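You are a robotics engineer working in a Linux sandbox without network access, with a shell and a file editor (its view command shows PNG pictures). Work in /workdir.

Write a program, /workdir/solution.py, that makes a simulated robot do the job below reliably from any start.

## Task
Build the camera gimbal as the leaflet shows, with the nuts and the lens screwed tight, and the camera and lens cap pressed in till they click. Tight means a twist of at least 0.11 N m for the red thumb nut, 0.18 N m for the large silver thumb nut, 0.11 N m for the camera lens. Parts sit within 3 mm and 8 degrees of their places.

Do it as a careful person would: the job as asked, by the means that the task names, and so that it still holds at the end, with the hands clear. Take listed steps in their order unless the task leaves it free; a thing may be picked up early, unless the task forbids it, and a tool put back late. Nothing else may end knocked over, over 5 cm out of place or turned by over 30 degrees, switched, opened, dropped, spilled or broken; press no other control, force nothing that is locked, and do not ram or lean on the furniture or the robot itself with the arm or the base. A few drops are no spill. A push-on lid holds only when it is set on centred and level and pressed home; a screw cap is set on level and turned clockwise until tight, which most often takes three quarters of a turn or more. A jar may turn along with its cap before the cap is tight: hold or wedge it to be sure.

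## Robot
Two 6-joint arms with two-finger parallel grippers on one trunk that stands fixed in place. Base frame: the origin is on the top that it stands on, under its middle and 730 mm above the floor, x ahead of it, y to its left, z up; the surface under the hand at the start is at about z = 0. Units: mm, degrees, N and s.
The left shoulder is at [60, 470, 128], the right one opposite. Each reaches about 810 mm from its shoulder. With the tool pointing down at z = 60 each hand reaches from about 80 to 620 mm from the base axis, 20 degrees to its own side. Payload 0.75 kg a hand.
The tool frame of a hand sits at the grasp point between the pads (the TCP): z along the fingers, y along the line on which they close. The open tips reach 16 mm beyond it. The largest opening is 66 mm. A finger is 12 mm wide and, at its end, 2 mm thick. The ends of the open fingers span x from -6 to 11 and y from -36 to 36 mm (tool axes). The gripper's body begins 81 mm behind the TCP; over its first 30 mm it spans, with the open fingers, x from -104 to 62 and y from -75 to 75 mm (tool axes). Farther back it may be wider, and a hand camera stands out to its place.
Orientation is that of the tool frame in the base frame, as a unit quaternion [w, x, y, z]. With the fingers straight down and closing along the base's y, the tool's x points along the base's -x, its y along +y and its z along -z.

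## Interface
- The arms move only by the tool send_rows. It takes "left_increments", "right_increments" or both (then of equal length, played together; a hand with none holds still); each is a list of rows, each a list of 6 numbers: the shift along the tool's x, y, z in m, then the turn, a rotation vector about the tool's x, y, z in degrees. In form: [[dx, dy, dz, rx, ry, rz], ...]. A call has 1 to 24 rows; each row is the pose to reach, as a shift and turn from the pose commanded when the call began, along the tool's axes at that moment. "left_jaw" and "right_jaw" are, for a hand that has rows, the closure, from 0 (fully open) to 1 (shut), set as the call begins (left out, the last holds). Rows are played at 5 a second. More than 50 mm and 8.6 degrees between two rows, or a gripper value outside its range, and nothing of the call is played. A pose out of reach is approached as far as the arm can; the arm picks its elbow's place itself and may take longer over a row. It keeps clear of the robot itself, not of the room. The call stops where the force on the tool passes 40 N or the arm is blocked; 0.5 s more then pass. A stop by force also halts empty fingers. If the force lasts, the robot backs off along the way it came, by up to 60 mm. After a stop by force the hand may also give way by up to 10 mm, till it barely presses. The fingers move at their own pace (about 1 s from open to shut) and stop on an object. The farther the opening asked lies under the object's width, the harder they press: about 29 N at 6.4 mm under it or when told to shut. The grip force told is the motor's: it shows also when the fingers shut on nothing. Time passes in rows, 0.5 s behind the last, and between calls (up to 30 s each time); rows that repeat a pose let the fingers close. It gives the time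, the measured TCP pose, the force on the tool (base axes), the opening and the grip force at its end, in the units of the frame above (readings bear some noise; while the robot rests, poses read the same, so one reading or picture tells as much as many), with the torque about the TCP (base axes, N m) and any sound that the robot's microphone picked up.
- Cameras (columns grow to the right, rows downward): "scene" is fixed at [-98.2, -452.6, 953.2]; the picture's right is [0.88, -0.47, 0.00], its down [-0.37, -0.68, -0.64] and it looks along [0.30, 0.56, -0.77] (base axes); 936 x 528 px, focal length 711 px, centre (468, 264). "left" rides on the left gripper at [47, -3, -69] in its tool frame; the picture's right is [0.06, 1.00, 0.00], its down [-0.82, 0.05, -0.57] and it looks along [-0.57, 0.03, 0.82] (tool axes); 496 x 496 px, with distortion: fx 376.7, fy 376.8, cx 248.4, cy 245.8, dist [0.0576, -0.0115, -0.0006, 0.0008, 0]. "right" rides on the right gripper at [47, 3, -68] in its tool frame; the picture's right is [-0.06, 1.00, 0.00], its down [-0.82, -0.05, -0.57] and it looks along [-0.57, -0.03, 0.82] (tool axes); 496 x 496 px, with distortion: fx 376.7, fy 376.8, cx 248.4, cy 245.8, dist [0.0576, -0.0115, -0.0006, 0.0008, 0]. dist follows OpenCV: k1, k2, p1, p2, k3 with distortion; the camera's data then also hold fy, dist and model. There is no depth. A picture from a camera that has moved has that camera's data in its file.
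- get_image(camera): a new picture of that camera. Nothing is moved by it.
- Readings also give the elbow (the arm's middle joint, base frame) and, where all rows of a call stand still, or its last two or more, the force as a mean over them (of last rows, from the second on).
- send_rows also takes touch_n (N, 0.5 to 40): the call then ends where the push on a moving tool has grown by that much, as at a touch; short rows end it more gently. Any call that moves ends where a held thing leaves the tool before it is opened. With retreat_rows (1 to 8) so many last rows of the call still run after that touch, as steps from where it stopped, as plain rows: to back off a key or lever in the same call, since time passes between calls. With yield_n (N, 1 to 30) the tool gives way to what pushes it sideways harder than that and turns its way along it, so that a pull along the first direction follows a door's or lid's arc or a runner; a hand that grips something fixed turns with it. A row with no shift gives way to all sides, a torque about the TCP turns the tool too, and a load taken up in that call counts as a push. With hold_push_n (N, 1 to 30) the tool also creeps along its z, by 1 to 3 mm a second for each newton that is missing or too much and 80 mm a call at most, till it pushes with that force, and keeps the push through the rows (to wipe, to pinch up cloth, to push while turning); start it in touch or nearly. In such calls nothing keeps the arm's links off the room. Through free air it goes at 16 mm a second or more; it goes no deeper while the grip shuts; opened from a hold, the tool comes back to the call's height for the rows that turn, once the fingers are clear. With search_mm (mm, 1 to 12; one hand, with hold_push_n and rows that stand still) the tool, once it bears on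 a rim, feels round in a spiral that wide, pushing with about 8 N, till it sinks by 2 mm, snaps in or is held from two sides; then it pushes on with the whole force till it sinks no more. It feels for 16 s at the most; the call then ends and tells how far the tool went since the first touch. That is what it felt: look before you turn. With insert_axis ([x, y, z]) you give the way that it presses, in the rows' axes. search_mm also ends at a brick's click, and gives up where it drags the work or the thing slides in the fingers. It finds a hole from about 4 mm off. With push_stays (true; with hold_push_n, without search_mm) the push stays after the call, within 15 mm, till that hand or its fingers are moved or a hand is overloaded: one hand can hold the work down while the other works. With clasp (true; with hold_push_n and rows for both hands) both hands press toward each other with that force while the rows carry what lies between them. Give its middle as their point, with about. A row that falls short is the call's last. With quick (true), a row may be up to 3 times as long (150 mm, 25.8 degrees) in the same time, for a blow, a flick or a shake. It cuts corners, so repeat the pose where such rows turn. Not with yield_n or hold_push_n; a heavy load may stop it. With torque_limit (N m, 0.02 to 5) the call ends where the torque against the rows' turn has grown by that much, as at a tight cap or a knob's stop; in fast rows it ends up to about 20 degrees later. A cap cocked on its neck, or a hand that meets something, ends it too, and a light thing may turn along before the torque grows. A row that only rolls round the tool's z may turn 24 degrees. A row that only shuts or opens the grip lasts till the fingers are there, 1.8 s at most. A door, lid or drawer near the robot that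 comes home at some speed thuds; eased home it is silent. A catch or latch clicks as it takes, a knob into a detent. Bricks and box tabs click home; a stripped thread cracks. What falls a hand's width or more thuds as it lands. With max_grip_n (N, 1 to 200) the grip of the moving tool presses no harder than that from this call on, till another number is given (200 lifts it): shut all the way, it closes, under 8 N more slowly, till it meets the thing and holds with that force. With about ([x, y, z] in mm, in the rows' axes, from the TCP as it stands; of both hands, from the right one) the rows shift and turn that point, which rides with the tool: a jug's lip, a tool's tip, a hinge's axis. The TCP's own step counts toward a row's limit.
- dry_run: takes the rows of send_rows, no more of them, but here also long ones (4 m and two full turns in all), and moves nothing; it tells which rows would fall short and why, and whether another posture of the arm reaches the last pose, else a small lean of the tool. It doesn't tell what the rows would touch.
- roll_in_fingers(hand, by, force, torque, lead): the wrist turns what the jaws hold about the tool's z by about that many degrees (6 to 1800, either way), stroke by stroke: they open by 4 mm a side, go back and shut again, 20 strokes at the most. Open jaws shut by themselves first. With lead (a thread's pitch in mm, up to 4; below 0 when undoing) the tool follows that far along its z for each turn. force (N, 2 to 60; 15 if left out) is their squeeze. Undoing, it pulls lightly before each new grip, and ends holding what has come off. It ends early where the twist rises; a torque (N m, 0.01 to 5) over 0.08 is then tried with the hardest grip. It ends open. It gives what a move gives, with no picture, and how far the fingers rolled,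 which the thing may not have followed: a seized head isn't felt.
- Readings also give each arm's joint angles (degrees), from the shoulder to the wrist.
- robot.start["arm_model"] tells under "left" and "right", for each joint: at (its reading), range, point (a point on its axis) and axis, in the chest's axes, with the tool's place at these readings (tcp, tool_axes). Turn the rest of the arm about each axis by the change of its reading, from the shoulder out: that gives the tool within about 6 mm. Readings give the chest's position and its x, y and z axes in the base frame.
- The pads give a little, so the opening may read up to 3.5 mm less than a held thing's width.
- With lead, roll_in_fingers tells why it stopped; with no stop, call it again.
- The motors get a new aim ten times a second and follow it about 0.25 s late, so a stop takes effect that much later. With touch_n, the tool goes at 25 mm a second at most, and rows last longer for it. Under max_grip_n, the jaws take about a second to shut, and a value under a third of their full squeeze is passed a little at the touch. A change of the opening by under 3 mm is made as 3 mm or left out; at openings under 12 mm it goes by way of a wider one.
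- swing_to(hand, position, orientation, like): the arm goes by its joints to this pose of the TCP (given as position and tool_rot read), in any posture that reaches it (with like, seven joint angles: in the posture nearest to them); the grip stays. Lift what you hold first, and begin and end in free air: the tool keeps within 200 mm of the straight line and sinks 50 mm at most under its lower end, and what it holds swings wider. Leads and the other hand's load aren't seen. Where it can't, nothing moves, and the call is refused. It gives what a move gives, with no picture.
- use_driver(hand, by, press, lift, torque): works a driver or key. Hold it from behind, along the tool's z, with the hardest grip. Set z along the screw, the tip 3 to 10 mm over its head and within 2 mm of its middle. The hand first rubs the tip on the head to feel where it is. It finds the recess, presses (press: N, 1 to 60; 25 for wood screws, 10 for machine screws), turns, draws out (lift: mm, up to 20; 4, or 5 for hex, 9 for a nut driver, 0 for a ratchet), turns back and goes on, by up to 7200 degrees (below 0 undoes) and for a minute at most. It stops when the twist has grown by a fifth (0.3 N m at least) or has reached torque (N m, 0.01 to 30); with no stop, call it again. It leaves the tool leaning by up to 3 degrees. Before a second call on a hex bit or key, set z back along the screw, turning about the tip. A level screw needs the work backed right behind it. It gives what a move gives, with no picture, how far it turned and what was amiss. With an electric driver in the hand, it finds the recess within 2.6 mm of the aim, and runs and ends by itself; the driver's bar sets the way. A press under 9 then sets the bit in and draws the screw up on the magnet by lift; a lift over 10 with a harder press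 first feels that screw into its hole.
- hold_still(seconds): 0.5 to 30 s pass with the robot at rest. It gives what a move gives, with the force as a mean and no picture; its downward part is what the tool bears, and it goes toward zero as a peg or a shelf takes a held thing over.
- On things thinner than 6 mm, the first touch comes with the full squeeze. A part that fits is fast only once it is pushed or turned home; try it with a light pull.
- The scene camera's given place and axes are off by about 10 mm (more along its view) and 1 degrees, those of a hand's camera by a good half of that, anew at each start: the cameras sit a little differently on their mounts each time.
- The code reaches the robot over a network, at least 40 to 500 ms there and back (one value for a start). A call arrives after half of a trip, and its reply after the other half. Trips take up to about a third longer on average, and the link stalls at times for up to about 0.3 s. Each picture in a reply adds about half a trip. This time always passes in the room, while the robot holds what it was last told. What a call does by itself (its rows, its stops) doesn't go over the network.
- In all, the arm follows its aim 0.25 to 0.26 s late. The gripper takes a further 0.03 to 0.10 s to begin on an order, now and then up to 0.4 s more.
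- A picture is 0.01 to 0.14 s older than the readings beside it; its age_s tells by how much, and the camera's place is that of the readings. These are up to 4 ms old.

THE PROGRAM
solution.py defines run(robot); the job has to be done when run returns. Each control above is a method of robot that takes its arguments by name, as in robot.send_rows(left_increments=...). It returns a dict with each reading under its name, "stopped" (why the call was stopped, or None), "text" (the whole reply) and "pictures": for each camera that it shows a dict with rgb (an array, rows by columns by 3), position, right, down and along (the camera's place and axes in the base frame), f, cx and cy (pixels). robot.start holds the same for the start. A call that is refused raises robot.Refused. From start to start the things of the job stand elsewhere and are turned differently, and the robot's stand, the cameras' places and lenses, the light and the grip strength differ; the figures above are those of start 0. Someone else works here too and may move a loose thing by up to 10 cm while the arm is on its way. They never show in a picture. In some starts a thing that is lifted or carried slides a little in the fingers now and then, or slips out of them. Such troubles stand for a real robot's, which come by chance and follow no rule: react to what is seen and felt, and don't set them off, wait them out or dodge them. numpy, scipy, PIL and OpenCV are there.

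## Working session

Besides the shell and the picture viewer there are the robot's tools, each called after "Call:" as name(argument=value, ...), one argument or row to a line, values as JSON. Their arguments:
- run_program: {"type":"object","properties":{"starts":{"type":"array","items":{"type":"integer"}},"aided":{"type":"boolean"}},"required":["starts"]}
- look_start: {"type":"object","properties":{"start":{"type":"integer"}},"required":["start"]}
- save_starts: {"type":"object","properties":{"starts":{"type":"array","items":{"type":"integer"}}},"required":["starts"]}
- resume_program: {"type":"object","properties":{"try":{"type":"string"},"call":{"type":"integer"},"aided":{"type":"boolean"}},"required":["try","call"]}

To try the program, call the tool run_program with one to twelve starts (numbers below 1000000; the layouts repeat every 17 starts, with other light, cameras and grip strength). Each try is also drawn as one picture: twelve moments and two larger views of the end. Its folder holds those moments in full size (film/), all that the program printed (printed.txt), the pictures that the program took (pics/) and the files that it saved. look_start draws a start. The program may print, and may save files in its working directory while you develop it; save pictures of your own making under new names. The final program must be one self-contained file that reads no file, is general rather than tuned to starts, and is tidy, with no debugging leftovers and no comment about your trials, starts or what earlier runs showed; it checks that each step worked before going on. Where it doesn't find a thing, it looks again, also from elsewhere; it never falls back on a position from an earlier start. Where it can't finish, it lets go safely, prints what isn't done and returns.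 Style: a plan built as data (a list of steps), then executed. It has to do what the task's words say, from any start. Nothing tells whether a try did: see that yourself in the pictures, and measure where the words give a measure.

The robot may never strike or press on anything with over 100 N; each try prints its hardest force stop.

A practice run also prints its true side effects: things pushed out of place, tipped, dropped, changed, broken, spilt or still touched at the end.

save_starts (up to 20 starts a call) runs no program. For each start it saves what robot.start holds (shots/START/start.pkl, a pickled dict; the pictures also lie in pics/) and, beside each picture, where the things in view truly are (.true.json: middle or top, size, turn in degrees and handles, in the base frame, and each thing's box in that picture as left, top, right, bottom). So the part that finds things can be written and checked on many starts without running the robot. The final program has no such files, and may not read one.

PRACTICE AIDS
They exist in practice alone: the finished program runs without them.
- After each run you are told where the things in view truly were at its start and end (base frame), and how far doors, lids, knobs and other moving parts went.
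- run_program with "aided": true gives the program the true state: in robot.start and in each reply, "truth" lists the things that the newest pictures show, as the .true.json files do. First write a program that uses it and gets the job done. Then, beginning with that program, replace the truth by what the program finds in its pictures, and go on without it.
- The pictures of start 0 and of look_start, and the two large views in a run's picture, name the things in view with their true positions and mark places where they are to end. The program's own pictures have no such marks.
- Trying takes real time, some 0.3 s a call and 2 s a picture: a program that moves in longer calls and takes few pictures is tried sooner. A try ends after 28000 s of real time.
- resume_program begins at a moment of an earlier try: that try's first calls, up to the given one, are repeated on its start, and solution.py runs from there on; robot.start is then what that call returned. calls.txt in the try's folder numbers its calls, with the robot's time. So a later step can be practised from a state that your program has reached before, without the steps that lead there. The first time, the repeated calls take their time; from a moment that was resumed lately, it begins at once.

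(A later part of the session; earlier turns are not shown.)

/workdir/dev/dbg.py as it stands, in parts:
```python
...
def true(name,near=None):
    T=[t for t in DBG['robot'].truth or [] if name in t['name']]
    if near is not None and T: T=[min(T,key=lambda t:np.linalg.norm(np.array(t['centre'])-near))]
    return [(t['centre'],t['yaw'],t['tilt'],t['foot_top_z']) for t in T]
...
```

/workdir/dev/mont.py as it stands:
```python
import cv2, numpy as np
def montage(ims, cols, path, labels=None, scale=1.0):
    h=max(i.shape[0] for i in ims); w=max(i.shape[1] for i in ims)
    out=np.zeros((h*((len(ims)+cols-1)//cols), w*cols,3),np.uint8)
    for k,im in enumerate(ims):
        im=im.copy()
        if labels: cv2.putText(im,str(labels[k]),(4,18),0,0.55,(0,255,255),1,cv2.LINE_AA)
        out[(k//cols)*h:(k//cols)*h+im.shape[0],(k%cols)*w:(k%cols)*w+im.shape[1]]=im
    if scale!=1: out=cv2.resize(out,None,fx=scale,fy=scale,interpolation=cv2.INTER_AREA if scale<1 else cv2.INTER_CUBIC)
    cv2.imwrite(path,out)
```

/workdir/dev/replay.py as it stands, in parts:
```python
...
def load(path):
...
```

```bash
cd /workdir; cat src/50_bench.py src/60_survey.py
```

```text
# ---------------------------------------------------------------- keeping clear of things

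CELL = 6.0
CELLS = np.stack(np.meshgrid(np.arange(0, 750, CELL), np.arange(-690, 690, CELL), [0.0], indexing="ij"), axis=-1)[:, :, 0]
POLE = lathe([(58, 0), (58, 420)], facets=16)


def cell_of(points):
    index = np.round((np.asarray(points)[..., :2] - CELLS[0, 0, :2]) / CELL).astype(int)
    return tuple(np.moveaxis(index.clip(0, np.array(CELLS.shape[:2]) - 1), -1, 0))


def footprint(part):
    """The cells under a part."""
    corners = np.array(cell_of(apply(part.frame, part.kind.hull.corners))[::-1], np.int32).T
    return cv2.fillConvexPoly(np.zeros(CELLS.shape[:2], np.uint8), cv2.convexHull(corners), 1) > 0


class Bench:
    """What stands on the table: the parts that are found, the kinds of those that aren't, and other things."""

    def __init__(self, robot):
        self.arms = self.builder, self.helper = Arm(robot, "left"), Arm(robot, "right")
        self.gimbal, self.stack, self.last_seen = None, {}, {}
        self.parts, self.missing = [], [kind for kind, count in KIT.items() for _ in range(count)]
        self.open_mat = np.zeros(CELLS.shape[:2], bool)
        self.clutter = np.zeros((0, 3))

    def add(self, part):
        self.missing.remove(part.kind)
        self.parts.append(part)
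        if part.kind.grips is BASE.grips:
            self.gimbal = part
        self.clutter = self.clutter[~grown(footprint(part), 3)[cell_of(self.clutter)]]

    def lose(self, part):
        self.parts.remove(part)
        self.missing.append(part.kind)
        self.last_seen[part.kind] = part.middle

    def enter(self, name, kind, seat):
        """Notes a part as fitted to the gimbal, or its new seat there."""
        self.stack[name] = moved(kind.solids, seat)
        self.gimbal.kind = Kind("gimbal", None, 360, BASE.grips, sum(self.stack.values(), BASE.solids))

    def chart(self, views):
        """Maps where the mat is free and what else stands on it."""
        levels = np.arange(0, 300, 12.0)
        voxels = CELLS[:, :, None] + levels[:, None] * [0, 0, 1]
        carved, taken = np.zeros(voxels.shape[:3], bool), np.zeros_like(self.open_mat)
        known = [solid for part in self.parts for solid in part.solids()]
        for view in views:
            pixels, free = view.project(voxels), view.free(known)
            near = np.linalg.norm(CELLS - view.eye, axis=2) < 2.3 * view.eye[2]
            carved |= view.lookup(free & ~grown(~view.bare, 1), pixels) & (voxels[..., 2] < view.eye[2] - 20)
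            taken |= view.lookup(free & ~view.bare, pixels[:, :, 0]) & near
        under_parts = np.any([grown(footprint(part), 3) for part in self.parts], axis=0)
        under_robot = np.any([np.linalg.norm((CELLS - centre)[..., :2], axis=2) < radius
                              for centre, radius in [(0, 80)] + [(arm.shoulder, 135) for arm in self.arms]], axis=0)
        taken &= ~(carved[..., 0] | under_parts | under_robot) & (CELLS[..., 0] > 70)
        self.open_mat = (carved[..., 0] | under_parts) & ~under_robot
        # Space that is only seen against other things can't be carved. So shallow things count as low,
        # deep ones as no steeper than a leaning board, and what lies beside the mat as a wall.
        deep, run = binary_opening(taken, np.ones((22, 1))), np.zeros(taken.shape)
        for row in range(1, len(run)):
            run[row] = (run[row - 1] + CELL) * deep[row]
        filled = taken[..., None] & ~carved & (levels < np.where(deep, 25 + 2.1 * run, 75)[..., None])
        filled[:, self.open_mat.sum(axis=0) < 12] = True
        self.clutter = voxels[filled & ~binary_erosion(filled, border_value=1)]

    def room(self, *ignored):
        """For each cell, how far the mat round it is free."""
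        free = self.open_mat.copy()
        for part in self.parts:
            free &= part in ignored or ~footprint(part)
        return CELL * distance_transform_edt(free)

    def obstacles(self, *ignored):
        return np.concatenate([apply(part.frame, part.kind.cloud) for part in self.parts if part not in ignored]
                              + [POLE.samples[::2], self.clutter])

    def neighbours(self, part):
        """The solids of the other parts that may hide some of this one."""
        return [solid for other in self.parts if other not in [part] + [arm.held for arm in self.arms]
                and np.linalg.norm(other.middle - part.middle) < other.kind.radius + part.kind.radius + 50
                for solid in other.solids()]


def clearance(tool, body, obstacles):
    """The least distance between a body that rides on the tool and the things round it."""
    near = apply(inverse(tool), obstacles[(abs(obstacles - tool[:3, 3]) < 230).all(axis=1)])
    return min(solid.distance(near).min(initial=99) for solid in body)


def body_of(arm, opening=None):
    load = [arm.held.kind.hull.moved(arm.hold)] if arm.held else []
    return fingers(arm.opening if opening is None else opening) + HOUSING + load


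def joint_path(stops):
    """Joint angles in short steps through the stops."""
    path = []
    for start, end in zip(stops, stops[1:]):
        count = int((abs(end - start) / [4, 4, 5, 7, 7, 7.5]).max()) + 1
        path += list(np.linspace(start, end, count + 1)[1:])
    return path


def route(bench, arm, tool, then=()):
    """A path to a pose that passes over everything, or None. The arm must be able to go on to further poses."""
    body, obstacles = body_of(arm), bench.obstacles(arm.held)
    corners = np.concatenate([solid.corners for solid in body])
    ends = arm.tool, tool
    gaps = [clearance(end, body, obstacles) - 2 for end in ends]

    def passable(joints):
        here = arm.tool_at(joints)
        needed = min(20, *[gap + 0.1 * np.linalg.norm((here - end)[:2, 3]) for gap, end in zip(gaps, ends)])
        return arm.allows(joints, 4) and clearance(here, body, obstacles) >= needed

    bottoms = [apply(end, corners)[:, 2].min() for end in ends]
    far = np.linalg.norm((ends[0] - ends[1])[:2, 3]) > 60
    levels = [level for level in (70, 100, 130, 160, 190) if level > min(bottoms)]
    for level, reach in itertools.product([60 * far] + levels, (600, 520, 450)):
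        stops = [arm.joints]
        for end, bottom in zip(ends, bottoms):
            distance, direction = arm.bearing(wrist_of(end))
            shift = rot_z(direction) @ [np.clip(distance, 215, reach) - distance, 0, max(0, level - bottom)]
            stops.append(arm.joints_to(pose(shift) @ end))
        path = joint_path(stops + [arm.joints_to(tool)])
        if all(map(passable, path[2:])) and arm.can_follow(path + [arm.joints_to(further) for further in then]):
            return [joints for joints, last in zip(path, [arm.joints] + path) if abs(joints - last).max() > 0.01]
    return None


def travel(bench, arm, tool, **options):
    path = route(bench, arm, tool)
    if path is None:
        raise Setback(f"no free way for the {arm.side} hand")
    stopped = arm.follow(path, **options)
    if stopped:
        raise Setback(f"the {arm.side} hand was stopped on its way: {stopped}")


# ---------------------------------------------------------------- finding the parts

# The hand's distance, inward direction and height from the shoulder's foot; its roll, lean and bank.
SURVEY = [(290, 2, 210, 0, -12, 0), (190, 5, 210, 0, -30, 0), (330, 28, 210, 0, -12, 0),
          (200, 35, 210, 0, -15, 0), (230, 65, 210, 0, -12, 0), (390, 48, 210, 0, -12, 0),
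          (350, 68, 210, 0, -12, 0), (490, 68, 190, -100, 0, -15), (470, 60, 200, -40, 0, 0),
          (460, 56, 200, 70, 0, 0), (430, 55, 200, 150, 15, 0), (390, 40, 190, 90, 0, 15),
          (340, 55, 130, 20, -15, -15), (330, 45, 130, -60, 10, 15), (380, 30, 190, -90, 0, -15),
          (380, 40, 200, -150, 20, 0), (320, 15, 130, -30, 10, 0)]
PARK = (290, 0, 210, 0, 0, 0)


def station(arm, distance, inward, height, roll, lean, bank):
    heading = rot_z(-arm.sign * inward)
    rotation = heading @ turn((arm.sign * bank, 0, 0)) @ rot_y(-lean) @ tool_rotation(arm.sign * roll)
    return pose(arm.shoulder * [1, 1, 0] + heading @ [distance, 0, height], rotation)


def park(bench, arm):
    rest = station(arm, *PARK)
    if np.linalg.norm((arm.tool - rest)[:3, 3]) > 30:
        travel(bench, arm, rest)


def make_way_for(bench, arm):
    for other in bench.arms:
        if other is not arm:
            park(bench, other)


def tour(arm):
    """Pictures from all the stations, which lie high over everything."""
    views = []
    arm.rebase()
    for place in [*SURVEY, PARK]:
        if not arm.follow(joint_path([arm.joints, arm.joints_to(station(arm, *place))]), opening=FULL_OPENING):
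            arm.send([np.zeros(6)] * 2)
            views.append(arm.look())
    arm.mat = mat_colour([view.rgb for view in views])
    return views


def finger_corners():
    return np.concatenate([(FINGER_EDGES + [0, FULL_OPENING / 2, 0]) * [1, side, 1] for side in BOTH])


def finger_pixels(views):
    """Where the open fingers' corners lie in an arm's pictures, from the median of them."""
    view = copy.copy(views[0])
    view.rgb = np.median([other.rgb for other in views], axis=0).astype(np.uint8)
    view.forget()
    corners = finger_corners()
    lines = [np.linspace(a, b, int(np.linalg.norm(b - a) / 1.5) + 2)[1:-1] for a, b in corners]
    points = apply(view.tool, np.concatenate(lines))
    tangents = np.concatenate([np.gradient(line, axis=0) for line in lines]) @ view.tool[:3, :3].T
    found = align(view, lambda motion: (apply(motion, points), tangents @ motion[:3, :3].T), view.tool @ view.arm.mount,
                  np.array([8, 8, 8, 0.6, 0.6, 0.6]), grid((14, 0.9), (14, 0.9), (14, 2), 0, 0, 0))
    shift = (inverse(found.frame @ view.tool) @ view.camera - view.arm.mount)[:3, 3]
    view.arm.set_errors(view.arm.errors + np.r_[np.zeros(9), shift, np.zeros(5)])
    return view.project(apply(found.frame @ view.tool, corners))


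Sighting = namedtuple("Sighting", "kind frame quality view")


def blobs(view, free):
    """The patches that aren't mat, with their holes filled."""
    mask = cv2.morphologyEx((free & ~view.bare).astype(np.uint8), cv2.MORPH_OPEN, np.ones((3, 3), np.uint8))
    for contour in cv2.findContours(mask, cv2.RETR_EXTERNAL, cv2.CHAIN_APPROX_SIMPLE)[0]:
        if cv2.contourArea(contour) > 90:
            yield cv2.drawContours(np.zeros_like(mask), [contour], 0, 1, -1).astype(bool)


def centroid(mask):
    moments = cv2.moments(mask.astype(np.uint8))
    return np.array([moments["m10"], moments["m01"]]) / max(moments["m00"], 1)


def off_colour(view, kind, mask):
    """How far the things in a mask are from a kind's colour, which gloss may pale; up to 1 is a match."""
    if kind.tint is None:
        return 0.0
    shades = np.linspace(kind.tint, (0.28, 0.12, kind.tint[2]), 5)[:3]
    return np.linalg.norm((view.tints[mask & ~view.bare].mean(axis=0) - shades) / [0.25, 0.2, 1.4], axis=1).min()


def overlay(view, kind, blob, free):
    """The standing pose in which a part covers a blob best, and how well."""
    level = np.concatenate([solid.samples[:, 2] for solid in kind.face]).mean() * 0.6
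    middle = view.on_level(centroid(blob), level)
    distance = np.linalg.norm(middle - view.eye)
    rated = [(0, None)]
    if distance < 480 and 0.2 < blob.sum() / (np.pi * (kind.radius * view.focal[0] / distance)**2) < 3.2:
        for yaw in np.arange(0, kind.period or 1, 12):
            frame = pose(middle * [1, 1, 0], rot_z(yaw))
            for _ in range(2):
                shown = view.silhouette(kind.face, frame) & free
                frame = pose(middle - view.on_level(centroid(shown), level)) @ frame if shown.any() else frame
            shown = view.silhouette(kind.face, frame) & free
            rated.append((np.count_nonzero(shown & blob) / np.count_nonzero(shown | blob), frame))
    return max(rated, key=lambda entry: entry[0])


def cover(view, part, free):
    """How much of a part's place a view shows, and how much of that is taken by something."""
    if not view.lookup(view.valid, view.project(part.middle)):
        return 0.0, 0.0
    whole = view.silhouette(part.kind.face, part.frame)
    shown = whole & free
    return shown.sum() / max(whole.sum(), 1), (shown & ~view.bare).sum() / max(shown.sum(), 1)


def stands_out(view, part, free):
    """Whether a part is well in view, fills its outline and has mat round it."""
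    shown, taken = cover(view, part, free)
    whole = view.silhouette(part.kind.solids, part.frame)
    rim = grown(whole, 5) & ~grown(whole, 3) & free
    return shown > 0.7 and taken > 0.65 and rim.sum() > 20 and view.bare[rim].mean() > 0.7


def sightings(view, kinds, unsure=0.0, blockers=()):
    """The parts of these kinds that a view shows; unsure is the doubt in its height."""
    found, free = [], view.free(blockers)
    for blob in blobs(view, free):
        rivals = []
        for kind in kinds:
            strange = off_colour(view, kind, blob)
            overlap, frame = overlay(view, kind, blob, free) if strange < 1 else (0, None)
            if overlap > 0.6:
                pitch, turned = np.linalg.norm(frame[:3, 3] - view.eye) / 150, kind.period > 0
                steps = grid((3 * pitch, pitch), (3 * pitch, pitch), 0, 0, 0, (9, 1.5) if turned else 0)
                best = fit(view, kind.solids, frame, (20, 20, unsure, 0, 0, 20 * turned), steps, blockers)
                if best.quality > GOOD_FIT and stands_out(view, Part(kind, best.frame), free):
                    rivals.append(Sighting(kind, best.frame, best.quality * overlap * (1 - 0.3 * strange), view))
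        found += sorted(rivals, key=lambda sighting: sighting.quality)[-1:]
    view.forget()
    return found


def is_gone(view, part, free):
    shown, taken = cover(view, part, free)
    return shown > 0.6 and taken < 0.3


def take_stock(bench, views, seen):
    """Enters the best attested of the sighted parts, as far as they are missing."""
    frees, rated = [view.free() for view in views], []
    for sighting in seen:
        mates = [other for other in seen if other.kind is sighting.kind
                 and np.linalg.norm((other.frame - sighting.frame)[:3, 3]) < 10]
        nearness = [other.quality / np.linalg.norm(other.frame[:3, 3] - other.view.eye) for other in mates]
        if mates[np.argmax(nearness)] is sighting:
            part = Part(sighting.kind, sighting.frame)
            denials = sum(is_gone(view, part, free) for view, free in zip(views, frees))
            rated.append((sum(other.quality for other in mates) - denials, part))
    for support, part in sorted(rated, key=lambda entry: -entry[0]):
        if support > 0 and part.kind in bench.missing and not any(part.overlaps(other) for other in bench.parts):
            bench.add(part)


ERROR_SIZES = np.array([1.3, 0.5, 0.5, 3, 3, 3, 8, 5, 3, 8, 8, 8, 0.6, 0.6, 0.6, 0.3, 0.3])


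def calibrate(arms, views, seen, fingertips, tolerances, touches=()):
    """Finds the errors with which all sightings of a round part fall on one place.

    Sightings of a kind count as the same part while they are about a tolerance apart. touches
    are arms with joint angles at which their fingertips lay on the table.
    """
    seen = [sighting for sighting in seen if not sighting.kind.period]
    pixels = [s.view.project(Part(s.kind, s.frame).middle) for s in seen]
    pairs = np.array([(i, j) for (i, a), (j, b) in itertools.combinations(enumerate(seen), 2)
                      if a.kind is b.kind and a.view is not b.view]).reshape(-1, 2).T
    firsts = [next(view for view in views if view.arm is arm) for arm in arms]

    def measure(errors):
        for arm, own in zip(arms, errors.reshape(len(arms), -1)):
            arm.set_errors(own)
        for view in views:
            view.locate()
        places = np.array([s.view.on_level(pixel, s.kind.height / 2) for s, pixel in zip(seen, pixels)])
        tips = [view.project(apply(view.tool, finger_corners())) - tip for view, tip in zip(firsts, fingertips)]
        heights = [4 * apply(arm.tool_at(joints), TIPS)[2] for arm, joints in touches]
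        return places, np.r_[(places[pairs[0]] - places[pairs[1]])[:, :2].ravel(), np.ravel(tips), heights]

    errors, prior = np.concatenate([arm.errors for arm in arms]), 1 / np.tile(ERROR_SIZES, len(arms))**2
    for tolerance in tolerances:
        places, misses = measure(errors)
        slopes = np.array([measure(errors + 0.01 * unit)[1] - misses for unit in np.eye(len(errors))]) / 0.01
        rays = places - [s.view.eye for s in seen]
        blur = ((rays**2).sum(axis=1) / rays[:, 2] / 1200)**2
        doubt = blur[pairs[0]] + blur[pairs[1]] + tolerance**2 / 4
        weights = np.exp(-(misses[:2 * len(doubt)].reshape(-1, 2)**2).sum(axis=1) / (10 * doubt))
        partners = np.bincount(pairs.ravel(), np.tile(weights, 2), len(seen)) + 1
        weights = np.repeat(4 * weights / (partners[pairs[0]] + partners[pairs[1]]) / doubt, 2)
        weights = np.r_[weights, np.full(len(misses) - len(weights), 5.0)]
        errors = errors - np.linalg.solve(slopes * weights @ slopes.T + np.diag(prior), slopes * weights @ misses + prior * errors)
    measure(errors)


def touch_table(bench, arm):
    """Joint angles at which the fingertips lie on the table, at free spots all over the arm's reach."""
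    spots, touches = CELLS[bench.room() > 40], []
    for distance, inward in ((220, 35), (350, 25), (500, 25), (510, 60), (350, 60)):
        spot = spots[np.linalg.norm(spots - station(arm, distance, inward, 0, 0, 0, 0)[:3, 3], axis=1).argmin()]
        tool = pose(spot + [0, 0, TIPS[2]], tool_rotation(arm.bearing(spot)[1]))
        roomy = clearance(tool, fingers(6) + HOUSING, bench.obstacles()) > 12
        if roomy and route(bench, arm, raised(tool, 50), [tool]):
            travel(bench, arm, raised(tool, 50), opening=6)
            arm.slide(raised(tool, 5), pace=8)
            if arm.feel_down(6):
                touches.append((arm, arm.joints))
            arm.slide(raised(tool, 50))
    return touches


def survey(bench):
    """Calibrates the arms on the parts themselves and on the table, finds the parts and maps the rest."""
    tours = [tour(arm) for arm in bench.arms]
    views, fingertips = sum(tours, []), [finger_pixels(own) for own in tours]
    for view in views:
        view.locate()
    seen = [sighting for view in views for sighting in sightings(view, (BLUE, WHITE, RED, MOTOR, CAP), unsure=10)]
    calibrate(bench.arms, views, seen, fingertips, np.geomspace(30, 1, 14))
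    seen = [sighting for view in views for sighting in sightings(view, KIT)]
    take_stock(bench, views, seen)
    bench.chart(views)
    calibrate(bench.arms, views, seen, fingertips, (2, 1, 1), touch_table(bench, bench.builder))


def search(bench, kind, near):
    """Looks for a missing part, first round a point and then farther afield."""
    places = [(arm, station(arm, distance, inward, 200, roll, lean, 0)) for arm in bench.arms
              for distance, lean in ((200, -20), (330, -10), (470, 0)) for inward in (5, 26, 47, 68) for roll in (0, 90, -90)]
    wanted = bench.missing.count(kind)
    for arm, tool in sorted(places, key=lambda place: np.linalg.norm(apply(place[1], (-10, 0, 200))[:2] - near[:2])):
        make_way_for(bench, arm)
        if arm.allows(arm.joints_to(tool)) and route(bench, arm, tool):
            travel(bench, arm, tool, opening=FULL_OPENING)
            view = arm.look()
            for part in [part for part in bench.parts if is_gone(view, part, view.free())]:
                bench.lose(part)
            take_stock(bench, [view], sightings(view, set(bench.missing)))
            if bench.missing.count(kind) < wanted:
                return
    raise Setback(f"the {kind.name} is nowhere to be seen")
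```

```bash
cd /workdir; cat src/70_handling.py src/80_mounting.py src/90_plan.py
```

```text
# ---------------------------------------------------------------- picking up and putting down

Grasp = namedtuple("Grasp", "grip yaw lean")
LEANS = (0, 15, -15, 30, -25, 42)
BEST_REACH = 340


def grasp_pose(frame, grasp):
    """The tool pose of a grasp on a part at frame. A round part lies near the wrist's roll axis."""
    rotation = tool_rotation(grasp.yaw, grasp.lean)
    tips = TIPS * [0.25 if grasp.grip.yaws is None else 1, 1, 1]
    return frame @ pose(grasp.grip.tips - rotation @ tips + [0, 0, abs(grasp.lean) / 12], rotation)


def jaw_room(grip):
    return min(FULL_OPENING, grip.width + 18)


def approach_height(kind, grip):
    return max(kind.height - grip.tips[2] + 22, 40)


def backed(tool, distance):
    return tool @ pose((0, 0, -distance))


def awkwardness(arm, tool, rise, opening, obstacles):
    """How ill a pose suits, with the way to it along the fingers: inf where it can't be used."""
    tools = tool, backed(tool, rise)
    if not all(arm.allows(arm.joints_to(each)) for each in tools):
        return math.inf
    gap = min(clearance(each, fingers(opening) + HOUSING, obstacles) for each in tools)
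    effort = abs(arm.joints_to(tool)[5]) / 30 + arm.bearing(tool[:3, 3])[0] / 50
    return effort - min(gap, 12) if gap > 3 else math.inf


def ranked(options, cost):
    """The options whose cost is finite, cheapest first."""
    costs = np.array([cost(option) for option in options])
    return [options[index] for index in np.argsort(costs) if costs[index] < math.inf]


def grasps(bench, arm, part, lean):
    """The best few grasps that the arm has a way to."""
    obstacles, heading = bench.obstacles(part), arm.bearing(part.middle)[1] - yaw_of(part.frame)
    options = [Grasp(grip, yaw, lean) for grip in part.kind.grips for yaw in grip.yaws or heading + np.arange(-150, 151, 15)]
    for grasp in ranked(options, lambda grasp: awkwardness(
            arm, grasp_pose(part.frame, grasp), approach_height(part.kind, grasp.grip), jaw_room(grasp.grip), obstacles))[:5]:
        tool = grasp_pose(part.frame, grasp)
        if route(bench, arm, backed(tool, approach_height(part.kind, grasp.grip)), [tool]):
            yield grasp


def spot(bench, view, part, doubt=8):
    """Updates where a standing part is from a close view, or takes it off the bench if it isn't there."""
    pitch, turned = np.linalg.norm(part.middle - view.eye) / 125, part.kind.period > 0
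    steps = grid((doubt, pitch), (doubt, pitch), 0, 0, 0, (doubt, 2) if turned else 0)
    blockers = bench.neighbours(part) + view.load
    found = fit(view, part.kind.solids, part.frame, (doubt, doubt, 0, 0, 0, doubt * turned), steps, blockers)
    if found.quality < GOOD_FIT or found.samples < 20:
        bench.lose(part)
        raise Setback(f"the {part.kind.name} is not where it was")
    part.frame = standing(found.frame)


def check_hold(view, arm):
    """Updates how the part sits in the fingers."""
    part, turned = arm.held, arm.held.kind.period > 0
    pivot = view.tool @ pose(TIPS)
    found = fit(view, part.kind.solids, view.tool @ arm.hold, (1, 0.4, 0.02, 0.05, 0.05, turned), pivot=pivot)
    if found.quality < GOOD_FIT:
        raise Setback(f"the {part.kind.name} has shifted in the fingers")
    arm.hold, part.frame = inverse(view.tool) @ found.frame, found.frame


def pick_up(bench, arm, part, grasp):
    rise = approach_height(part.kind, grasp.grip)
    make_way_for(bench, arm)
    travel(bench, arm, backed(grasp_pose(part.frame, grasp), rise), opening=jaw_room(grasp.grip))
    spot(bench, arm.look(), part)
    tool = grasp_pose(part.frame, grasp)
    arm.slide(backed(tool, rise - 15))
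    if arm.slide(backed(tool, 1), pace=7):
        raise Setback(f"the fingers met something over the {part.kind.name}")
    arm.settle(tool, within=0.8)
    arm.set_jaws(0, grasp.grip.force)
    if not grasp.grip.width - 4.5 < arm.opening < grasp.grip.width + 2.5:
        raise Setback(f"the fingers missed the {part.kind.name}")
    hold = inverse(arm.tool) @ part.frame
    arm.held, arm.hold = part, pose((0, -apply(hold, grasp.grip.tips)[1], 0)) @ hold
    if arm.slide(raised(arm.tool, 30)):
        raise Setback(f"the {part.kind.name} could not be lifted")


def let_go(arm, rise):
    """Opens the fingers and draws the hand back."""
    part, arm.held = arm.held, None
    part.frame = arm.tool @ arm.hold
    arm.set_jaws(min(FULL_OPENING, arm.opening + 12))
    arm.slide(backed(arm.tool, rise), pace=9)


def put_down(bench, arm, frame):
    part = arm.held
    travel(bench, arm, raised(frame @ inverse(arm.hold), 30))
    arm.slide(raised(frame @ inverse(arm.hold), 2), pace=7)
    arm.feel_down(3)
    let_go(arm, approach_height(part.kind, part.kind.grips[0]))
    part.frame = standing(part.frame)
    spot(bench, arm.look(), part)


def distances(points, centre):
    return np.linalg.norm((points - centre)[..., :2], axis=-1)


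def unhandiness(bench, points):
    """How far points lie outside the zone in which the builder works best."""
    offsets = points - bench.builder.shoulder
    inward = np.degrees(np.arctan2(-bench.builder.sign * offsets[..., 1], offsets[..., 0]))
    return np.maximum(abs(distances(offsets, 0) - BEST_REACH) - 60, 0) + 6 * np.maximum(abs(inward - 38) - 28, 0)


def free_place(bench, arm, part, hold, costs):
    """The cheapest frame at which an arm can put down a part that it holds so; costs is a map of the cells."""
    room, obstacles, grip = bench.room(part), bench.obstacles(part), part.kind.grips[0]
    wrist = apply(inverse(hold), (0, 0, -HAND))
    reach = distances(CELLS, arm.shoulder)
    costs = costs + 2 * np.maximum(reach - 540, 0) - np.minimum(room - part.kind.radius, 45)
    usable = (room > 0.5 * part.kind.radius + 18) & (reach < 580 + np.hypot(*wrist[:2])) & (costs < math.inf)
    usable[1::2] = usable[:, 1::2] = False
    for point in CELLS[usable][np.argsort(costs[usable])][:250]:
        frames = [frame for frame in (pose(point, rot_z(yaw)) for yaw in range(0, 360, 20))
                  if room[cell_of(apply(frame, part.kind.cloud))].min() > 18]
        frames = ranked(frames, lambda frame: awkwardness(
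            arm, frame @ inverse(hold), approach_height(part.kind, grip), jaw_room(grip), obstacles))
        if frames:
            return frames[0]
    return None


def relay(bench, part, costs):
    """Moves a part to a cheaper place on the table, with the arm that has to lean its hand least."""
    for lean, arm in itertools.product(LEANS, bench.arms):
        for grasp in grasps(bench, arm, part, lean):
            frame = free_place(bench, arm, part, inverse(grasp_pose(np.eye(4), grasp)), costs)
            if frame is not None:
                pick_up(bench, arm, part, grasp)
                return put_down(bench, arm, frame)
    raise Setback(f"neither hand can move the {part.kind.name}")


def locate(bench, kind):
    """The handiest part of a kind."""
    if not any(part.kind is kind for part in bench.parts):
        search(bench, kind, bench.last_seen.get(kind, CELLS.mean(axis=(0, 1))))
    return min((part for part in bench.parts if part.kind is kind), key=lambda part: unhandiness(bench, part.middle))


def fetch(bench, kind):
    """Takes a part into the builder's upright hand, by way of handier places where need be."""
    part, costs = locate(bench, kind), unhandiness(bench, CELLS)
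    for _ in range(4):
        for grasp in grasps(bench, bench.builder, part, 0):
            return pick_up(bench, bench.builder, part, grasp)
        elsewhere = (distances(CELLS, part.middle) > 30) & (costs <= max(costs[cell_of(part.middle)] - 30, 0))
        relay(bench, part, np.where(elsewhere, costs, math.inf))
    raise Setback(f"the {kind.name} can't be brought within reach")


def choose_site(bench, base):
    """The place at which to build: handy, clear of tall things, and with few parts to be moved away."""
    tall = np.zeros_like(bench.open_mat)
    fixed = bench.obstacles(*bench.parts)
    tall[cell_of(fixed[(fixed[:, 2] > 100) & (fixed[:, 2] < 150)])] = True
    costs = (abs(distances(CELLS, bench.builder.shoulder) - BEST_REACH) / 2 + unhandiness(bench, CELLS)
             + 2 * np.maximum(200 - CELL * distance_transform_edt(~tall), 0)
             + sum((20 + part.kind.radius / 2) * in_the_way(part, CELLS) for part in bench.parts if part is not base))
    costs[bench.room(*bench.parts) < 110] = math.inf
    return CELLS[np.unravel_index(costs.argmin(), costs.shape)]


def in_the_way(part, site):
    return distances(site, part.middle) < 108 + part.kind.radius


def set_up_site(bench):
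    """Puts the mounting plate where the builder can work all round it."""
    base, handy = locate(bench, BASE), unhandiness(bench, CELLS)
    site = choose_site(bench, base)
    offsets = distances(CELLS, site)
    for part in [part for part in bench.parts if part is not base and in_the_way(part, site)]:
        relay(bench, part, np.where(offsets > 135 + part.kind.radius, handy, math.inf))
    for _ in range(4):
        if distances(base.middle, site) < 22:
            return
        relay(bench, base, np.where(offsets < distances(base.middle, site) - 10, 3 * offsets, math.inf))
    raise Setback("the mounting plate can't be brought to a free place")


# ---------------------------------------------------------------- mounting

# Where a part goes on the mounting plate: its axis, the heights of its foot at which it can catch,
# and the one at which it comes to rest. The hand aims by the edges inside mark, which it sees from
# peek (ahead, aside and above); with no peek the part hides them, and the hand looks beforehand.
Fitting = namedtuple("Fitting", "name kind at entries rest mark peek")


def column(at, radius, foot):
    return lathe([(radius, foot), (radius, 200)], at, 16)


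def find_axis(bench, view, at, mark):
    """The frame on the table under a place of the gimbal, as the edges inside mark show it."""
    gimbal, wide = bench.gimbal, np.ptp(mark.corners[:, 0]) > 60
    spot(bench, view, gimbal, 6)
    found = fit(view, gimbal.kind.solids, gimbal.frame, (1, 1, 0, 0, 0, 2 * wide), blockers=view.load,
                pivot=gimbal.frame @ pose((*at, 0)), focus=mark)
    return standing((found.frame if found.quality > 0.3 else gimbal.frame) @ pose((*at, 0)))


def hand_over(bench, at, height, yaw=None):
    """The pose of the builder's upright hand with its fingertips over a place of the gimbal."""
    point = apply(bench.gimbal.frame, (*at, height + TIPS[2]))
    return pose(point, tool_rotation(bench.builder.bearing(point)[1] if yaw is None else yaw))


def inspect(bench, at, height, mark):
    """Looks down at a place of the gimbal with the empty hand."""
    locate(bench, bench.gimbal.kind)
    make_way_for(bench, bench.builder)
    travel(bench, bench.builder, hand_over(bench, at, height), opening=FULL_OPENING)
    return find_axis(bench, bench.builder.look(), at, mark)


def best_turn(bench, fitting):
    """The turn about its axis with which the held part is set on most easily."""
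    arm, grip = bench.builder, fitting.kind.grips[0]
    seat, obstacles = bench.gimbal.frame @ pose((*fitting.at, fitting.rest)), bench.obstacles(arm.held)
    obstacles = obstacles[distances(obstacles, seat[:3, 3]) > fitting.kind.radius * (fitting.kind.period == 0)]
    turns = ranked([pose(rotation=rot_z(yaw)) for yaw in range(0, 360, fitting.kind.period or 10)],
                   lambda each: awkwardness(arm, seat @ each @ inverse(arm.hold), 50, grip.width + 12, obstacles))
    if not turns:
        raise Setback(f"no room for the hand to fit the {fitting.name}")
    return turns[0]


def foot_height(arm):
    return (arm.tool @ arm.hold)[2, 3]


def feel_in(arm, tool, entry):
    """Lowers the held part past a rim; tool is the pose with its foot on that rim."""
    joints = arm.joints_to(tool)
    hover = arm.tool_at(joints - arm.shoulder_step(joints, 2))
    arm.slide(raised(hover, 1), pace=6)
    arm.settle(hover, arm.hold[:3, 3])
    arm.dip(foot_height(arm) - entry + 2)
    for attempt in range(3):
        if attempt:
            arm.wiggle()
        arm.dip(2.2)
        if foot_height(arm) < entry - 3:
            return True
        if attempt and foot_height(arm) > entry - 0.3:
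            break
    return False


def set_on(bench, fitting):
    """Fetches a part and slides it onto its place."""
    arm, top = bench.builder, fitting.entries[0]
    locate(bench, bench.gimbal.kind)
    axis = None if fitting.peek else inspect(bench, fitting.at, top + 50, fitting.mark)
    fetch(bench, fitting.kind)
    turned = best_turn(bench, fitting)
    for _ in range(4):
        ahead, aside, above = fitting.peek or (0, 0, 25)
        over = bench.gimbal.frame @ pose((*fitting.at, top + above)) @ turned @ inverse(arm.hold)
        travel(bench, arm, over @ pose((-ahead, aside, 0)))
        view = arm.look()
        check_hold(view, arm)
        if fitting.peek:
            axis = find_axis(bench, view, fitting.at, fitting.mark)
        goal = axis @ turned @ inverse(arm.hold)
        if ahead or aside:
            arm.slide(raised(goal, top + 15))
        if all(feel_in(arm, raised(goal, entry), entry) for entry in fitting.entries):
            break
        arm.slide(raised(goal, top + 10))
    else:
        raise Setback(f"the {fitting.name} won't go on")
    if foot_height(arm) > fitting.rest + 3:
        arm.slide(raised(goal, fitting.rest + 1), pace=6)
    arm.feel_down(5)
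    part = arm.held
    let_go(arm, 50)
    bench.parts.remove(part)
    bench.enter(fitting.name, fitting.kind, inverse(bench.gimbal.frame) @ raised(axis @ turned, fitting.rest))
    spot(bench, arm.look(), bench.gimbal)


def free_sweep(bench, tool, opening, obstacles):
    """The widest range of the last joint, up to three quarters of a turn, over which the hand is clear."""
    arm, body = bench.builder, fingers(opening) + HOUSING
    joints, rolls = arm.joints_to(tool), np.arange(-135, 136, 3)
    clear = [clearance(arm.tool_at(np.r_[joints[:5], roll]), body, obstacles) > 1.5 for roll in rolls]
    runs = [[roll for roll, _ in run] for fine, run in itertools.groupby(zip(rolls, clear), lambda pair: pair[1]) if fine]
    sweep = max(runs, key=len, default=[])
    if len(sweep) < 10:
        raise Setback("no room to turn the hand")
    return sweep[0], sweep[-1]


def wrench(arm, last, torque):
    """Turns on in small steps against the twist; gives the twist that was kept up."""
    twists = [0.0, 0.0]
    arm.bear_down(10)
    while arm.aim[5] < last and len(twists) < 12 and min(twists[-2:]) < torque + 0.08:
        arm.send([[0, 0, 0, 0, 0, 5]] * 2)
        twists.append(arm.twist)
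    return np.mean(sorted(twists)[-3:])


def screw_tight(bench, fitting, seat, pitch, torque):
    """Runs a part down its thread stroke by stroke, bearing on it so that the gimbal stays, and tightens it."""
    arm, kind, grip = bench.builder, fitting.kind, fitting.kind.grips[0]
    locate(bench, bench.gimbal.kind)
    obstacles, opening = bench.obstacles(), grip.width + 7
    obstacles = obstacles[distances(obstacles, apply(bench.gimbal.frame, (*fitting.at, 0))) > kind.radius + 2]
    first, last = free_sweep(bench, hand_over(bench, fitting.at, seat + grip.tips[2]), opening, obstacles)

    def grip_at(axis, height):
        joints = arm.joints_to(pose(axis[:3, 3] + [0, 0, height + grip.tips[2] + TIPS[2]], tool_rotation(0)))
        return arm.tool_at(np.r_[joints[:5], first])

    start = grip_at(bench.gimbal.frame @ pose((*fitting.at, 0)), fitting.rest)
    travel(bench, arm, raised(start, 35), opening=opening)
    arm.slide(raised(grip_at(find_axis(bench, arm.look(), fitting.at, column(fitting.at, kind.radius + 1, seat)), fitting.rest), 0), pace=7)
    turned, snug = 0.0, False
    while turned < 360 * (fitting.rest - seat) / pitch + 1100:
        height = max(seat, fitting.rest - pitch * turned / 360)
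        bench.enter(fitting.name, kind, pose((*fitting.at, height)))
        axis = find_axis(bench, arm.look(), fitting.at, column(fitting.at, kind.radius + 1, seat))
        arm.settle(grip_at(axis, height), TIPS * [0, 0, 1], within=0.8)
        arm.set_jaws(0, grip.force)
        if snug:
            twist = wrench(arm, last, torque)
            tight, snug = twist > torque + 0.05, twist > 0.08
        else:
            arm.bear_down(6)
            tight, snug = False, bool(arm.spin(last, torque_limit=0.1)["stopped"]) or arm.twist > 0.09
        turned += arm.joints[5] - first
        arm.relax()
        if tight:
            arm.set_jaws(opening + 4)
            arm.slide(raised(arm.tool, 50), pace=9)
            bench.enter(fitting.name, kind, pose((*fitting.at, seat)))
            return spot(bench, arm.look(), bench.gimbal)
        arm.spin(first, wait=3, opening=opening)
    raise Setback(f"the {fitting.name} turns without getting tight")


# ---------------------------------------------------------------- the plan

Step = namedtuple("Step", "text action arguments")
MIDDLE = (0, 0)


def slide_on(*fitting):
    return [Step(f"put on the {fitting[0]}", set_on, [Fitting(*fitting)])]


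def screw_on(*fitting, seat, pitch, torque):
    return slide_on(*fitting) + [Step(f"tighten the {fitting[0]}", screw_tight, [Fitting(*fitting), seat, pitch, torque])]


def make_plan():
    corners = list(enumerate(STUDS, 1))
    plan = [Step("find the parts", survey, []), Step("set out the mounting plate", set_up_site, [])]
    for number, at in corners:
        plan += slide_on(f"blue damper {number}", BLUE, at, [47], 6, column(at, 2.8, 7), (0, 0, 25))
    plan += slide_on("floating plate", FLOAT, MIDDLE, [47], 22, column(MIDDLE, 64, 23), None)
    for number, at in corners:
        plan += slide_on(f"white damper {number}", WHITE, at, [47], 25.5, column(at, 2.8, 26), (0, 0, 25))
    for number, at in corners:
        plan += screw_on(f"red thumb nut {number}", RED, at, [47], 42.5, column(at, 2.8, 38), (0, 0, 25),
                         seat=37.7, pitch=0.8, torque=0.11)
    plan += slide_on("pan motor", MOTOR, MIDDLE, [51, 45], 25.5, column(MIDDLE, 8, 26), (20, 0, 45))
    return plan
```

```bash
cd /workdir; cat dev/dbg.py dev/e.py dev/show.py; ls runs | tail -5; ls runs/033_start0; cat runs/033_start0/log.txt | tail -40
```

```text
# ======================= dev only
import pickle, os, time, json, sys, traceback
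np.set_printoptions(suppress=True,precision=2,linewidth=220)
cv2.setNumThreads(1)
class Counter:
    def __init__(s,robot,n=0): s.r=robot; s.start=robot.start; s.Refused=robot.Refused; s.n=n; s.last=robot.start; s.truth=robot.start.get('truth')
    def __getattr__(s,name):
        f=getattr(s.r,name)
        def g(**kw):
            s.n+=1; out=f(**kw)
            if name=='dry_run':
                if 'fall short' in out['text']: say('  dry',out['text'][:200].replace('\n',' '))
                return out
            if name!='get_image': s.last=out
            elif out.get('truth'): s.truth=out['truth']
            t=[l for l in out['text'].split('\n') if l and not l.startswith(('left','right','chest','clock','truth','stops so far'))] if name!='get_image' else []
            if t: say('  >',name,{k:v for k,v in kw.items() if 'incr' not in k and k not in('position','orientation')},[l[:230] for l in t])
            return out
        return g
DBG={'robot':None,'n':0}
def say(*a):
    with open('log.txt','a') as f: print(f"[{DBG['robot'].n} {DBG['robot'].last['clock']:.0f}s]",*a,file=f)
def state(arm,tag=''):
    r=DBG['robot'].last; say(tag,'tcp',arm.tool[:3,3],'tilt %.1f'%tilt_of(arm.tool),'q6 %.0f'%arm.joints[5],'w',arm.opening,'Fz',arm.push,'Mz',arm.twist,*(['part',(arm.tool@arm.hold)[:3,3]] if arm.held else []))
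def true(name,near=None):
    T=[t for t in DBG['robot'].truth or [] if name in t['name']]
    if near is not None and T: T=[min(T,key=lambda t:np.linalg.norm(np.array(t['centre'])-near))]
    return [(t['centre'],t['yaw'],t['tilt'],t['foot_top_z']) for t in T]
_fit=fit
def fit(view,solids,frame,spread,steps=None,blockers=(),pivot=None,focus=None):
    f=_fit(view,solids,frame,spread,steps,blockers,pivot,focus); who=sys._getframe(1).f_code.co_name; n=DBG['robot'].n
    if who=='sightings': return f
    c=np.zeros(3) if pivot is None or who=='check_hold' else apply(inverse(frame),pivot[:3,3])
    say('  fit',who,'q %.2f n %d'%(f.quality,f.samples),'at',apply(f.frame,c),'moved',apply(f.frame,c)-apply(frame,c),turn_vector(f.frame[:3,:3]@frame[:3,:3].T).round(1))
    if DBG.get('im',(0,))[0] is not view: DBG['im']=(view,cv2.resize((255*(view.rgb[:,:,::-1]/255.)**.7).astype(np.uint8),None,fx=2,fy=2,interpolation=cv2.INTER_CUBIC),[0])
    _,im,k=DBG['im']; P=view.outline(moved(solids,f.frame),view.fingers()+list(blockers))[0]
    if focus is not None: P=P[focus.moved(f.frame).distance(P)<0]
    for u in view.project(P): cv2.circle(im,tuple(np.round((u*2+.5)*8).astype(int)),10,[(0,255,255),(255,255,0),(255,0,255),(0,255,0)][k[0]%4],-1,cv2.LINE_AA,3)
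    k[0]+=1; os.makedirs('fits',exist_ok=True); cv2.imwrite(f'fits/{n:04d}.jpg',im,[cv2.IMWRITE_JPEG_QUALITY,85])
    return f
def watch(owner,name,show):
    g=getattr(owner,name) if owner else globals()[name]
    def h(*a,**k):
        n=DBG['robot'].n; r=g(*a,**k); show(a,r,DBG['robot'].n-n); return r
    setattr(owner,name,h) if owner else globals().__setitem__(name,h)
watch(Arm,'settle',lambda a,r,n:say('  settle',n,r))
watch(Arm,'dip',lambda a,r,n:state(a[0],'  dip %.1f went %.1f'%(a[1],r)))
watch(Arm,'wiggle',lambda a,r,n:state(a[0],'  wiggle'))
watch(Arm,'feel_down',lambda a,r,n:state(a[0],'  feel_down %s %d'%(r,n)))
watch(Arm,'spin',lambda a,r,n:a[1]>0 and state(a[0],'  spin'))
watch(None,'wrench',lambda a,r,n:state(a[0],'  wrench %.3f %s'%(r,[l[5][2] for l in LOG[-n+1:]])))
watch(None,'pick_up',lambda a,r,n:state(a[1],' picked %s by %s lean %d at %s'%(a[2].kind.name,a[1].side,a[3].lean,a[2].frame[:2,3].round())))
watch(None,'put_down',lambda a,r,n:say(' put down',a[2][:2,3]))
watch(None,'choose_site',lambda a,r,n:say(' site',r,'base',a[1].middle))
watch(None,'search',lambda a,r,n:say(' search done',a[1].name,n))
watch(None,'calibrate',lambda a,r,n:say(' calib',*[x.errors for x in a[0]],*([np.array([apply(x.tool_at(q),TIPS)[2] for x,q in a[5]])] if len(a)>5 else [])))
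watch(None,'survey',lambda a,r,n:say(' parts',[(p.kind.name,*p.frame[:2,3].round().astype(int).tolist()) for p in a[0].parts],'missing',[k.name for k in a[0].missing]))
KINDS={k.name:k for k in KIT}
class Pk(pickle.Pickler):
    def persistent_id(s,o):
        if o is DBG['robot']: return 'robot'
        if o is BASE.grips: return 'grips'
        if isinstance(o,Kind) and KINDS.get(o.name) is o: return o.name
        if isinstance(o,type) and o.__name__ in globals() and o.__module__==__name__: return 'class '+o.__name__
class Un(pickle.Unpickler):
    def persistent_load(s,k): return DBG['robot'] if k=='robot' else BASE.grips if k=='grips' else globals()[k[6:]] if k.startswith('class ') else KINDS[k]
def save_state(bench,extra=None):
    os.makedirs('ck',exist_ok=True); n=DBG['robot'].n
    with open(f'ck/{n}.pkl','wb') as f: Pk(f).dump((n,bench,extra))
    say('CHECKPOINT',extra,'cpu %.0f'%time.process_time())
def load_state(path):
    DBG['robot'].n,bench,extra=Un(open(path,'rb')).load(); return bench,extra
LOG=[]
_send=Arm.send
def send(self,rows,opening=None,**o):
    r=_send(self,rows,opening,**o); s=self.side
    LOG.append((DBG['robot'].n,s,self.aim.copy(),self.joints.copy(),r.get(s+'_mean force',r[s+'_force']),r[s+'_moment'],self.way.copy(),self.opening,r['stopped']))
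    return r
Arm.send=send
def dump(): pickle.dump(LOG,open('sends.pkl','wb'))
def begin(robot,ck=None):
    robot=DBG['robot']=Counter(robot)
    if not ck: return Bench(robot),None
    run,n=ck.split('/'); import glob
    return load_state(glob.glob(f'/workdir/runs/{run}*/ck/{n}.pkl')[0])
def play(bench,first=None,last=None):
    plan=make_plan(); names=[s.text for s in plan]
    try:
        for step in plan[names.index(first)+1 if first else 0:names.index(last)+1 if last else None]:
            say('STEP',step.text); step.action(bench,*step.arguments); save_state(bench,step.text)
    except Exception: say(traceback.format_exc()[-900:])
    dump()
def run(robot):
    bench,done=begin(robot); play(bench,done,'put on the blue damper 2')
import sys,cv2,glob,os
from mont import montage
run=glob.glob(f'runs/{sys.argv[1]}*')[0]; cols=int(sys.argv[2]); scale=float(sys.argv[3])
calls=[int(l.split()[0]) for l in open(run+'/calls.txt') if 'get_image' in l]; pics=sorted([p for p in glob.glob(run+'/pics/*.png') if int(os.path.basename(p).split('_')[0])>0],key=lambda p:int(os.path.basename(p).split('_')[0]))
P=dict(zip(calls[::-1],pics[::-1]))
if os.path.exists('view/a.png'): os.remove('view/a.png')
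ims=[cv2.imread(f'{run}/fits/{int(n):04d}.jpg') if glob.glob(f'{run}/fits/{int(n):04d}.jpg') else cv2.resize((255*(cv2.imread(P[int(n)])/255.)**.7).astype('uint8'),None,fx=2,fy=2) for n in sys.argv[4:]]
montage([cv2.resize(i,None,fx=scale,fy=scale,interpolation=cv2.INTER_AREA) for i in ims],cols,'view/a.png',sys.argv[4:])
029_start0
030_start0
031_start0
032_start0
033_start0
calls.txt
ck
film
film.png
fits
log.txt
pics
printed.txt
sends.pkl
solution.py
[0 0s] STEP find the parts
[112 173s]  calib [-0.44  0.43 -0.13  1.04 -0.12 -0.51  0.6  -0.78  0.32  5.47  4.99 -1.9  -0.31  0.47 -0.26 -0.03 -0.3 ] [ 0.69  0.26 -0.01 -2.48 -0.36  0.64 -0.6   0.78  0.87  0.11  1.67  1.92 -0.04 -0.37 -0.03 -0.03 -0.07]
[121 218s]   feel_down True 5 tcp [237.86 350.58  16.41] tilt 1.0 q6 2 w 5.2 Fz 8.68 Mz -0.01
[130 233s]   feel_down True 4 tcp [380.34 368.34  16.27] tilt 0.7 q6 1 w 5.2 Fz 9.61 Mz -0.01
[137 245s]   feel_down True 2 tcp [322.42  47.49  16.52] tilt 0.3 q6 0 w 5.2 Fz 11.01 Mz -0.02
[145 258s]   feel_down True 3 tcp [233.21 140.05  16.56] tilt 0.8 q6 1 w 5.2 Fz 11.93 Mz -0.01
[146 260s]  calib [-0.42  0.47 -0.14  1.04 -0.1  -0.5   0.6  -1.1  -0.21  5.51  4.96 -1.89 -0.34  0.48 -0.26 -0.03 -0.39] [ 0.68  0.32 -0.04 -2.51 -0.34  0.64 -0.6   1.1   0.8   0.1   1.65  1.91 -0.03 -0.36 -0.03 -0.01 -0.13] [0.01 0.   0.03 0.03]
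[146 260s]  parts [('blue damper', 352, -32), ('blue damper', 224, -7), ('white damper', 376, 133), ('red thumb nut', 406, -36), ('red thumb nut', 401, 27), ('blue damper', 300, 4), ('blue damper', 433, 82), ('lens cap', 438, -245), ('lens', 229, -117), ('white damper', 358, 320), ('mounting plate', 268, 248), ('white damper', 345, 415), ('yoke', 361, -122), ('red thumb nut', 301, 378), ('red thumb nut', 469, 410), ('camera', 463, -91), ('floating plate', 464, 278), ('pan motor', 479, 10), ('white damper', 137, 359), ('silver thumb nut', 63, -74)] missing []
[146 260s] CHECKPOINT find the parts cpu 44
[146 260s] STEP set out the mounting plate
[146 260s]  site [216. 168.   0.] base [268.11 247.77  23.5 ]
[150 264s]   fit spot q 0.50 n 114 at [267.9  247.04  -0.  ] moved [-0.21 -0.73 -0.  ] [ 0.   0.  -0.4]
[153 269s]   settle 1 [ 0.78 -0.14  0.99]
[155 273s]  picked mounting plate by left lean 0 at [268. 247.] tcp [302.01 296.    65.95] tilt 0.3 q6 -3 w 3.8 Fz -4.9 Mz 0.01 part [267.44 248.92  28.58]
[161 283s]   feel_down True 3 tcp [261.59 200.67  37.07] tilt 0.3 q6 -4 w 4.2 Fz 4.12 Mz -0.03 part [215.55 164.54  -0.11]
[164 287s]   fit spot q 0.56 n 111 at [216.08 164.13  -0.  ] moved [ 0.52 -0.41 -0.  ] [ 0.  -0.   1.1]
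[164 287s]  put down [216. 162.]
[164 287s] CHECKPOINT set out the mounting plate cpu 45
[164 287s] STEP put on the blue damper 1
[168 292s]   fit spot q 0.89 n 101 at [300.14   4.07   0.  ] moved [-0.04 -0.37  0.  ] [0. 0. 0.]
[171 298s]   settle 1 [ 0.53 -0.4  -0.93]
[173 301s]  picked blue damper by left lean 0 at [300.   4.] tcp [300.95   3.34  47.69] tilt 0.3 q6 1 w 16.4 Fz -2.2 Mz 0.0 part [300.38   4.53  29.52]
[173 301s] Traceback (most recent call last):
  File "solution.py", line 1606, in play
    say('STEP',step.text); step.action(bench,*step.arguments); save_state(bench,step.text)
                           ~~~~~~~~~~~^^^^^^^^^^^^^^^^^^^^^^^
  File "solution.py", line 1400, in set_on
    turned = best_turn(bench, fitting)
  File "solution.py", line 1368, in best_turn
    raise Setback(f"no room for the hand to fit the {fitting.name}")
<run_path>.Setback: no room for the hand to fit the blue damper 1
```

View /workdir/start0/pics/000_scene.png

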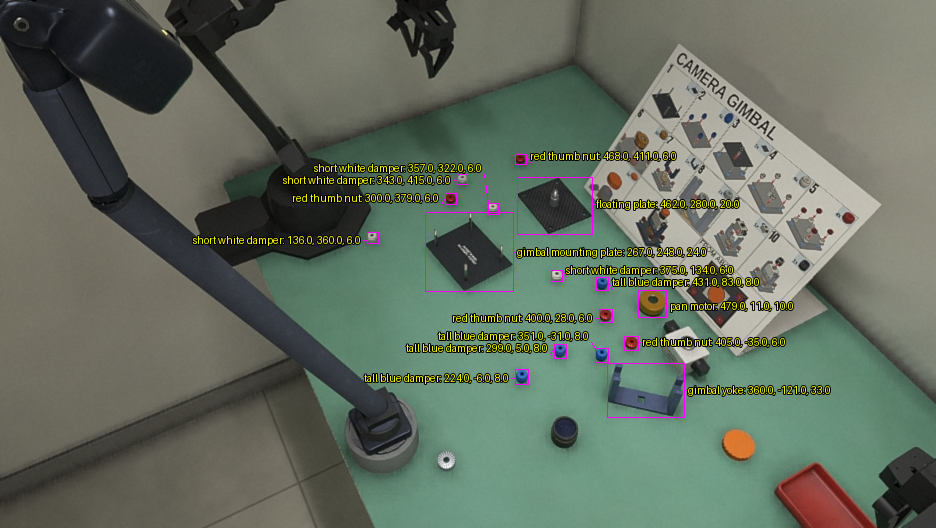

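```bash
cd /workdir; ls view | head -50; cat runs/033_start0/printed.txt | head; python3 - <<'E'
import json
t=json.load(open('shots/0/pics/000_scene.true.json')) if __import__('os').path.exists('shots/0/pics/000_scene.true.json') else None
print(type(t)); 
for x in (t if isinstance(t,list) else t.get('things',t))[:3]: print(x)
E
```

```text
a.png
b.png
map0.png
map1.png
map2.png
map3.png
map4.png
map5.png
map6.png
map7.png
map8.png
scenes0.png
scenes1.png
scenes2.png
top0.png
top1.png
top2.png
top3.png
top4.png
top5.png
top6.png
top7.png
top8.png
<class 'dict'>
{'name': 'gimbal mounting plate', 'centre': [267.0, 248.0, 24.0], 'size': [124.0, 100.0, 47.0], 'yaw': 96.0, 'tilt': 0, 'foot_top_z': [0.0, 47.0], 'box': [425, 212, 513, 291]}
{'name': 'tall blue damper', 'centre': [299.0, 5.0, 8.0], 'size': [18.0, 18.0, 16.0], 'yaw': 125.0, 'tilt': 0, 'foot_top_z': [0.0, 16.0], 'box': [554, 344, 566, 358]}
{'name': 'short white damper', 'centre': [357.0, 322.0, 6.0], 'size': [18.0, 18.0, 12.0], 'yaw': 93.0, 'tilt': 0, 'foot_top_z': [0.0, 12.0], 'box': [488, 203, 498, 214]}
```

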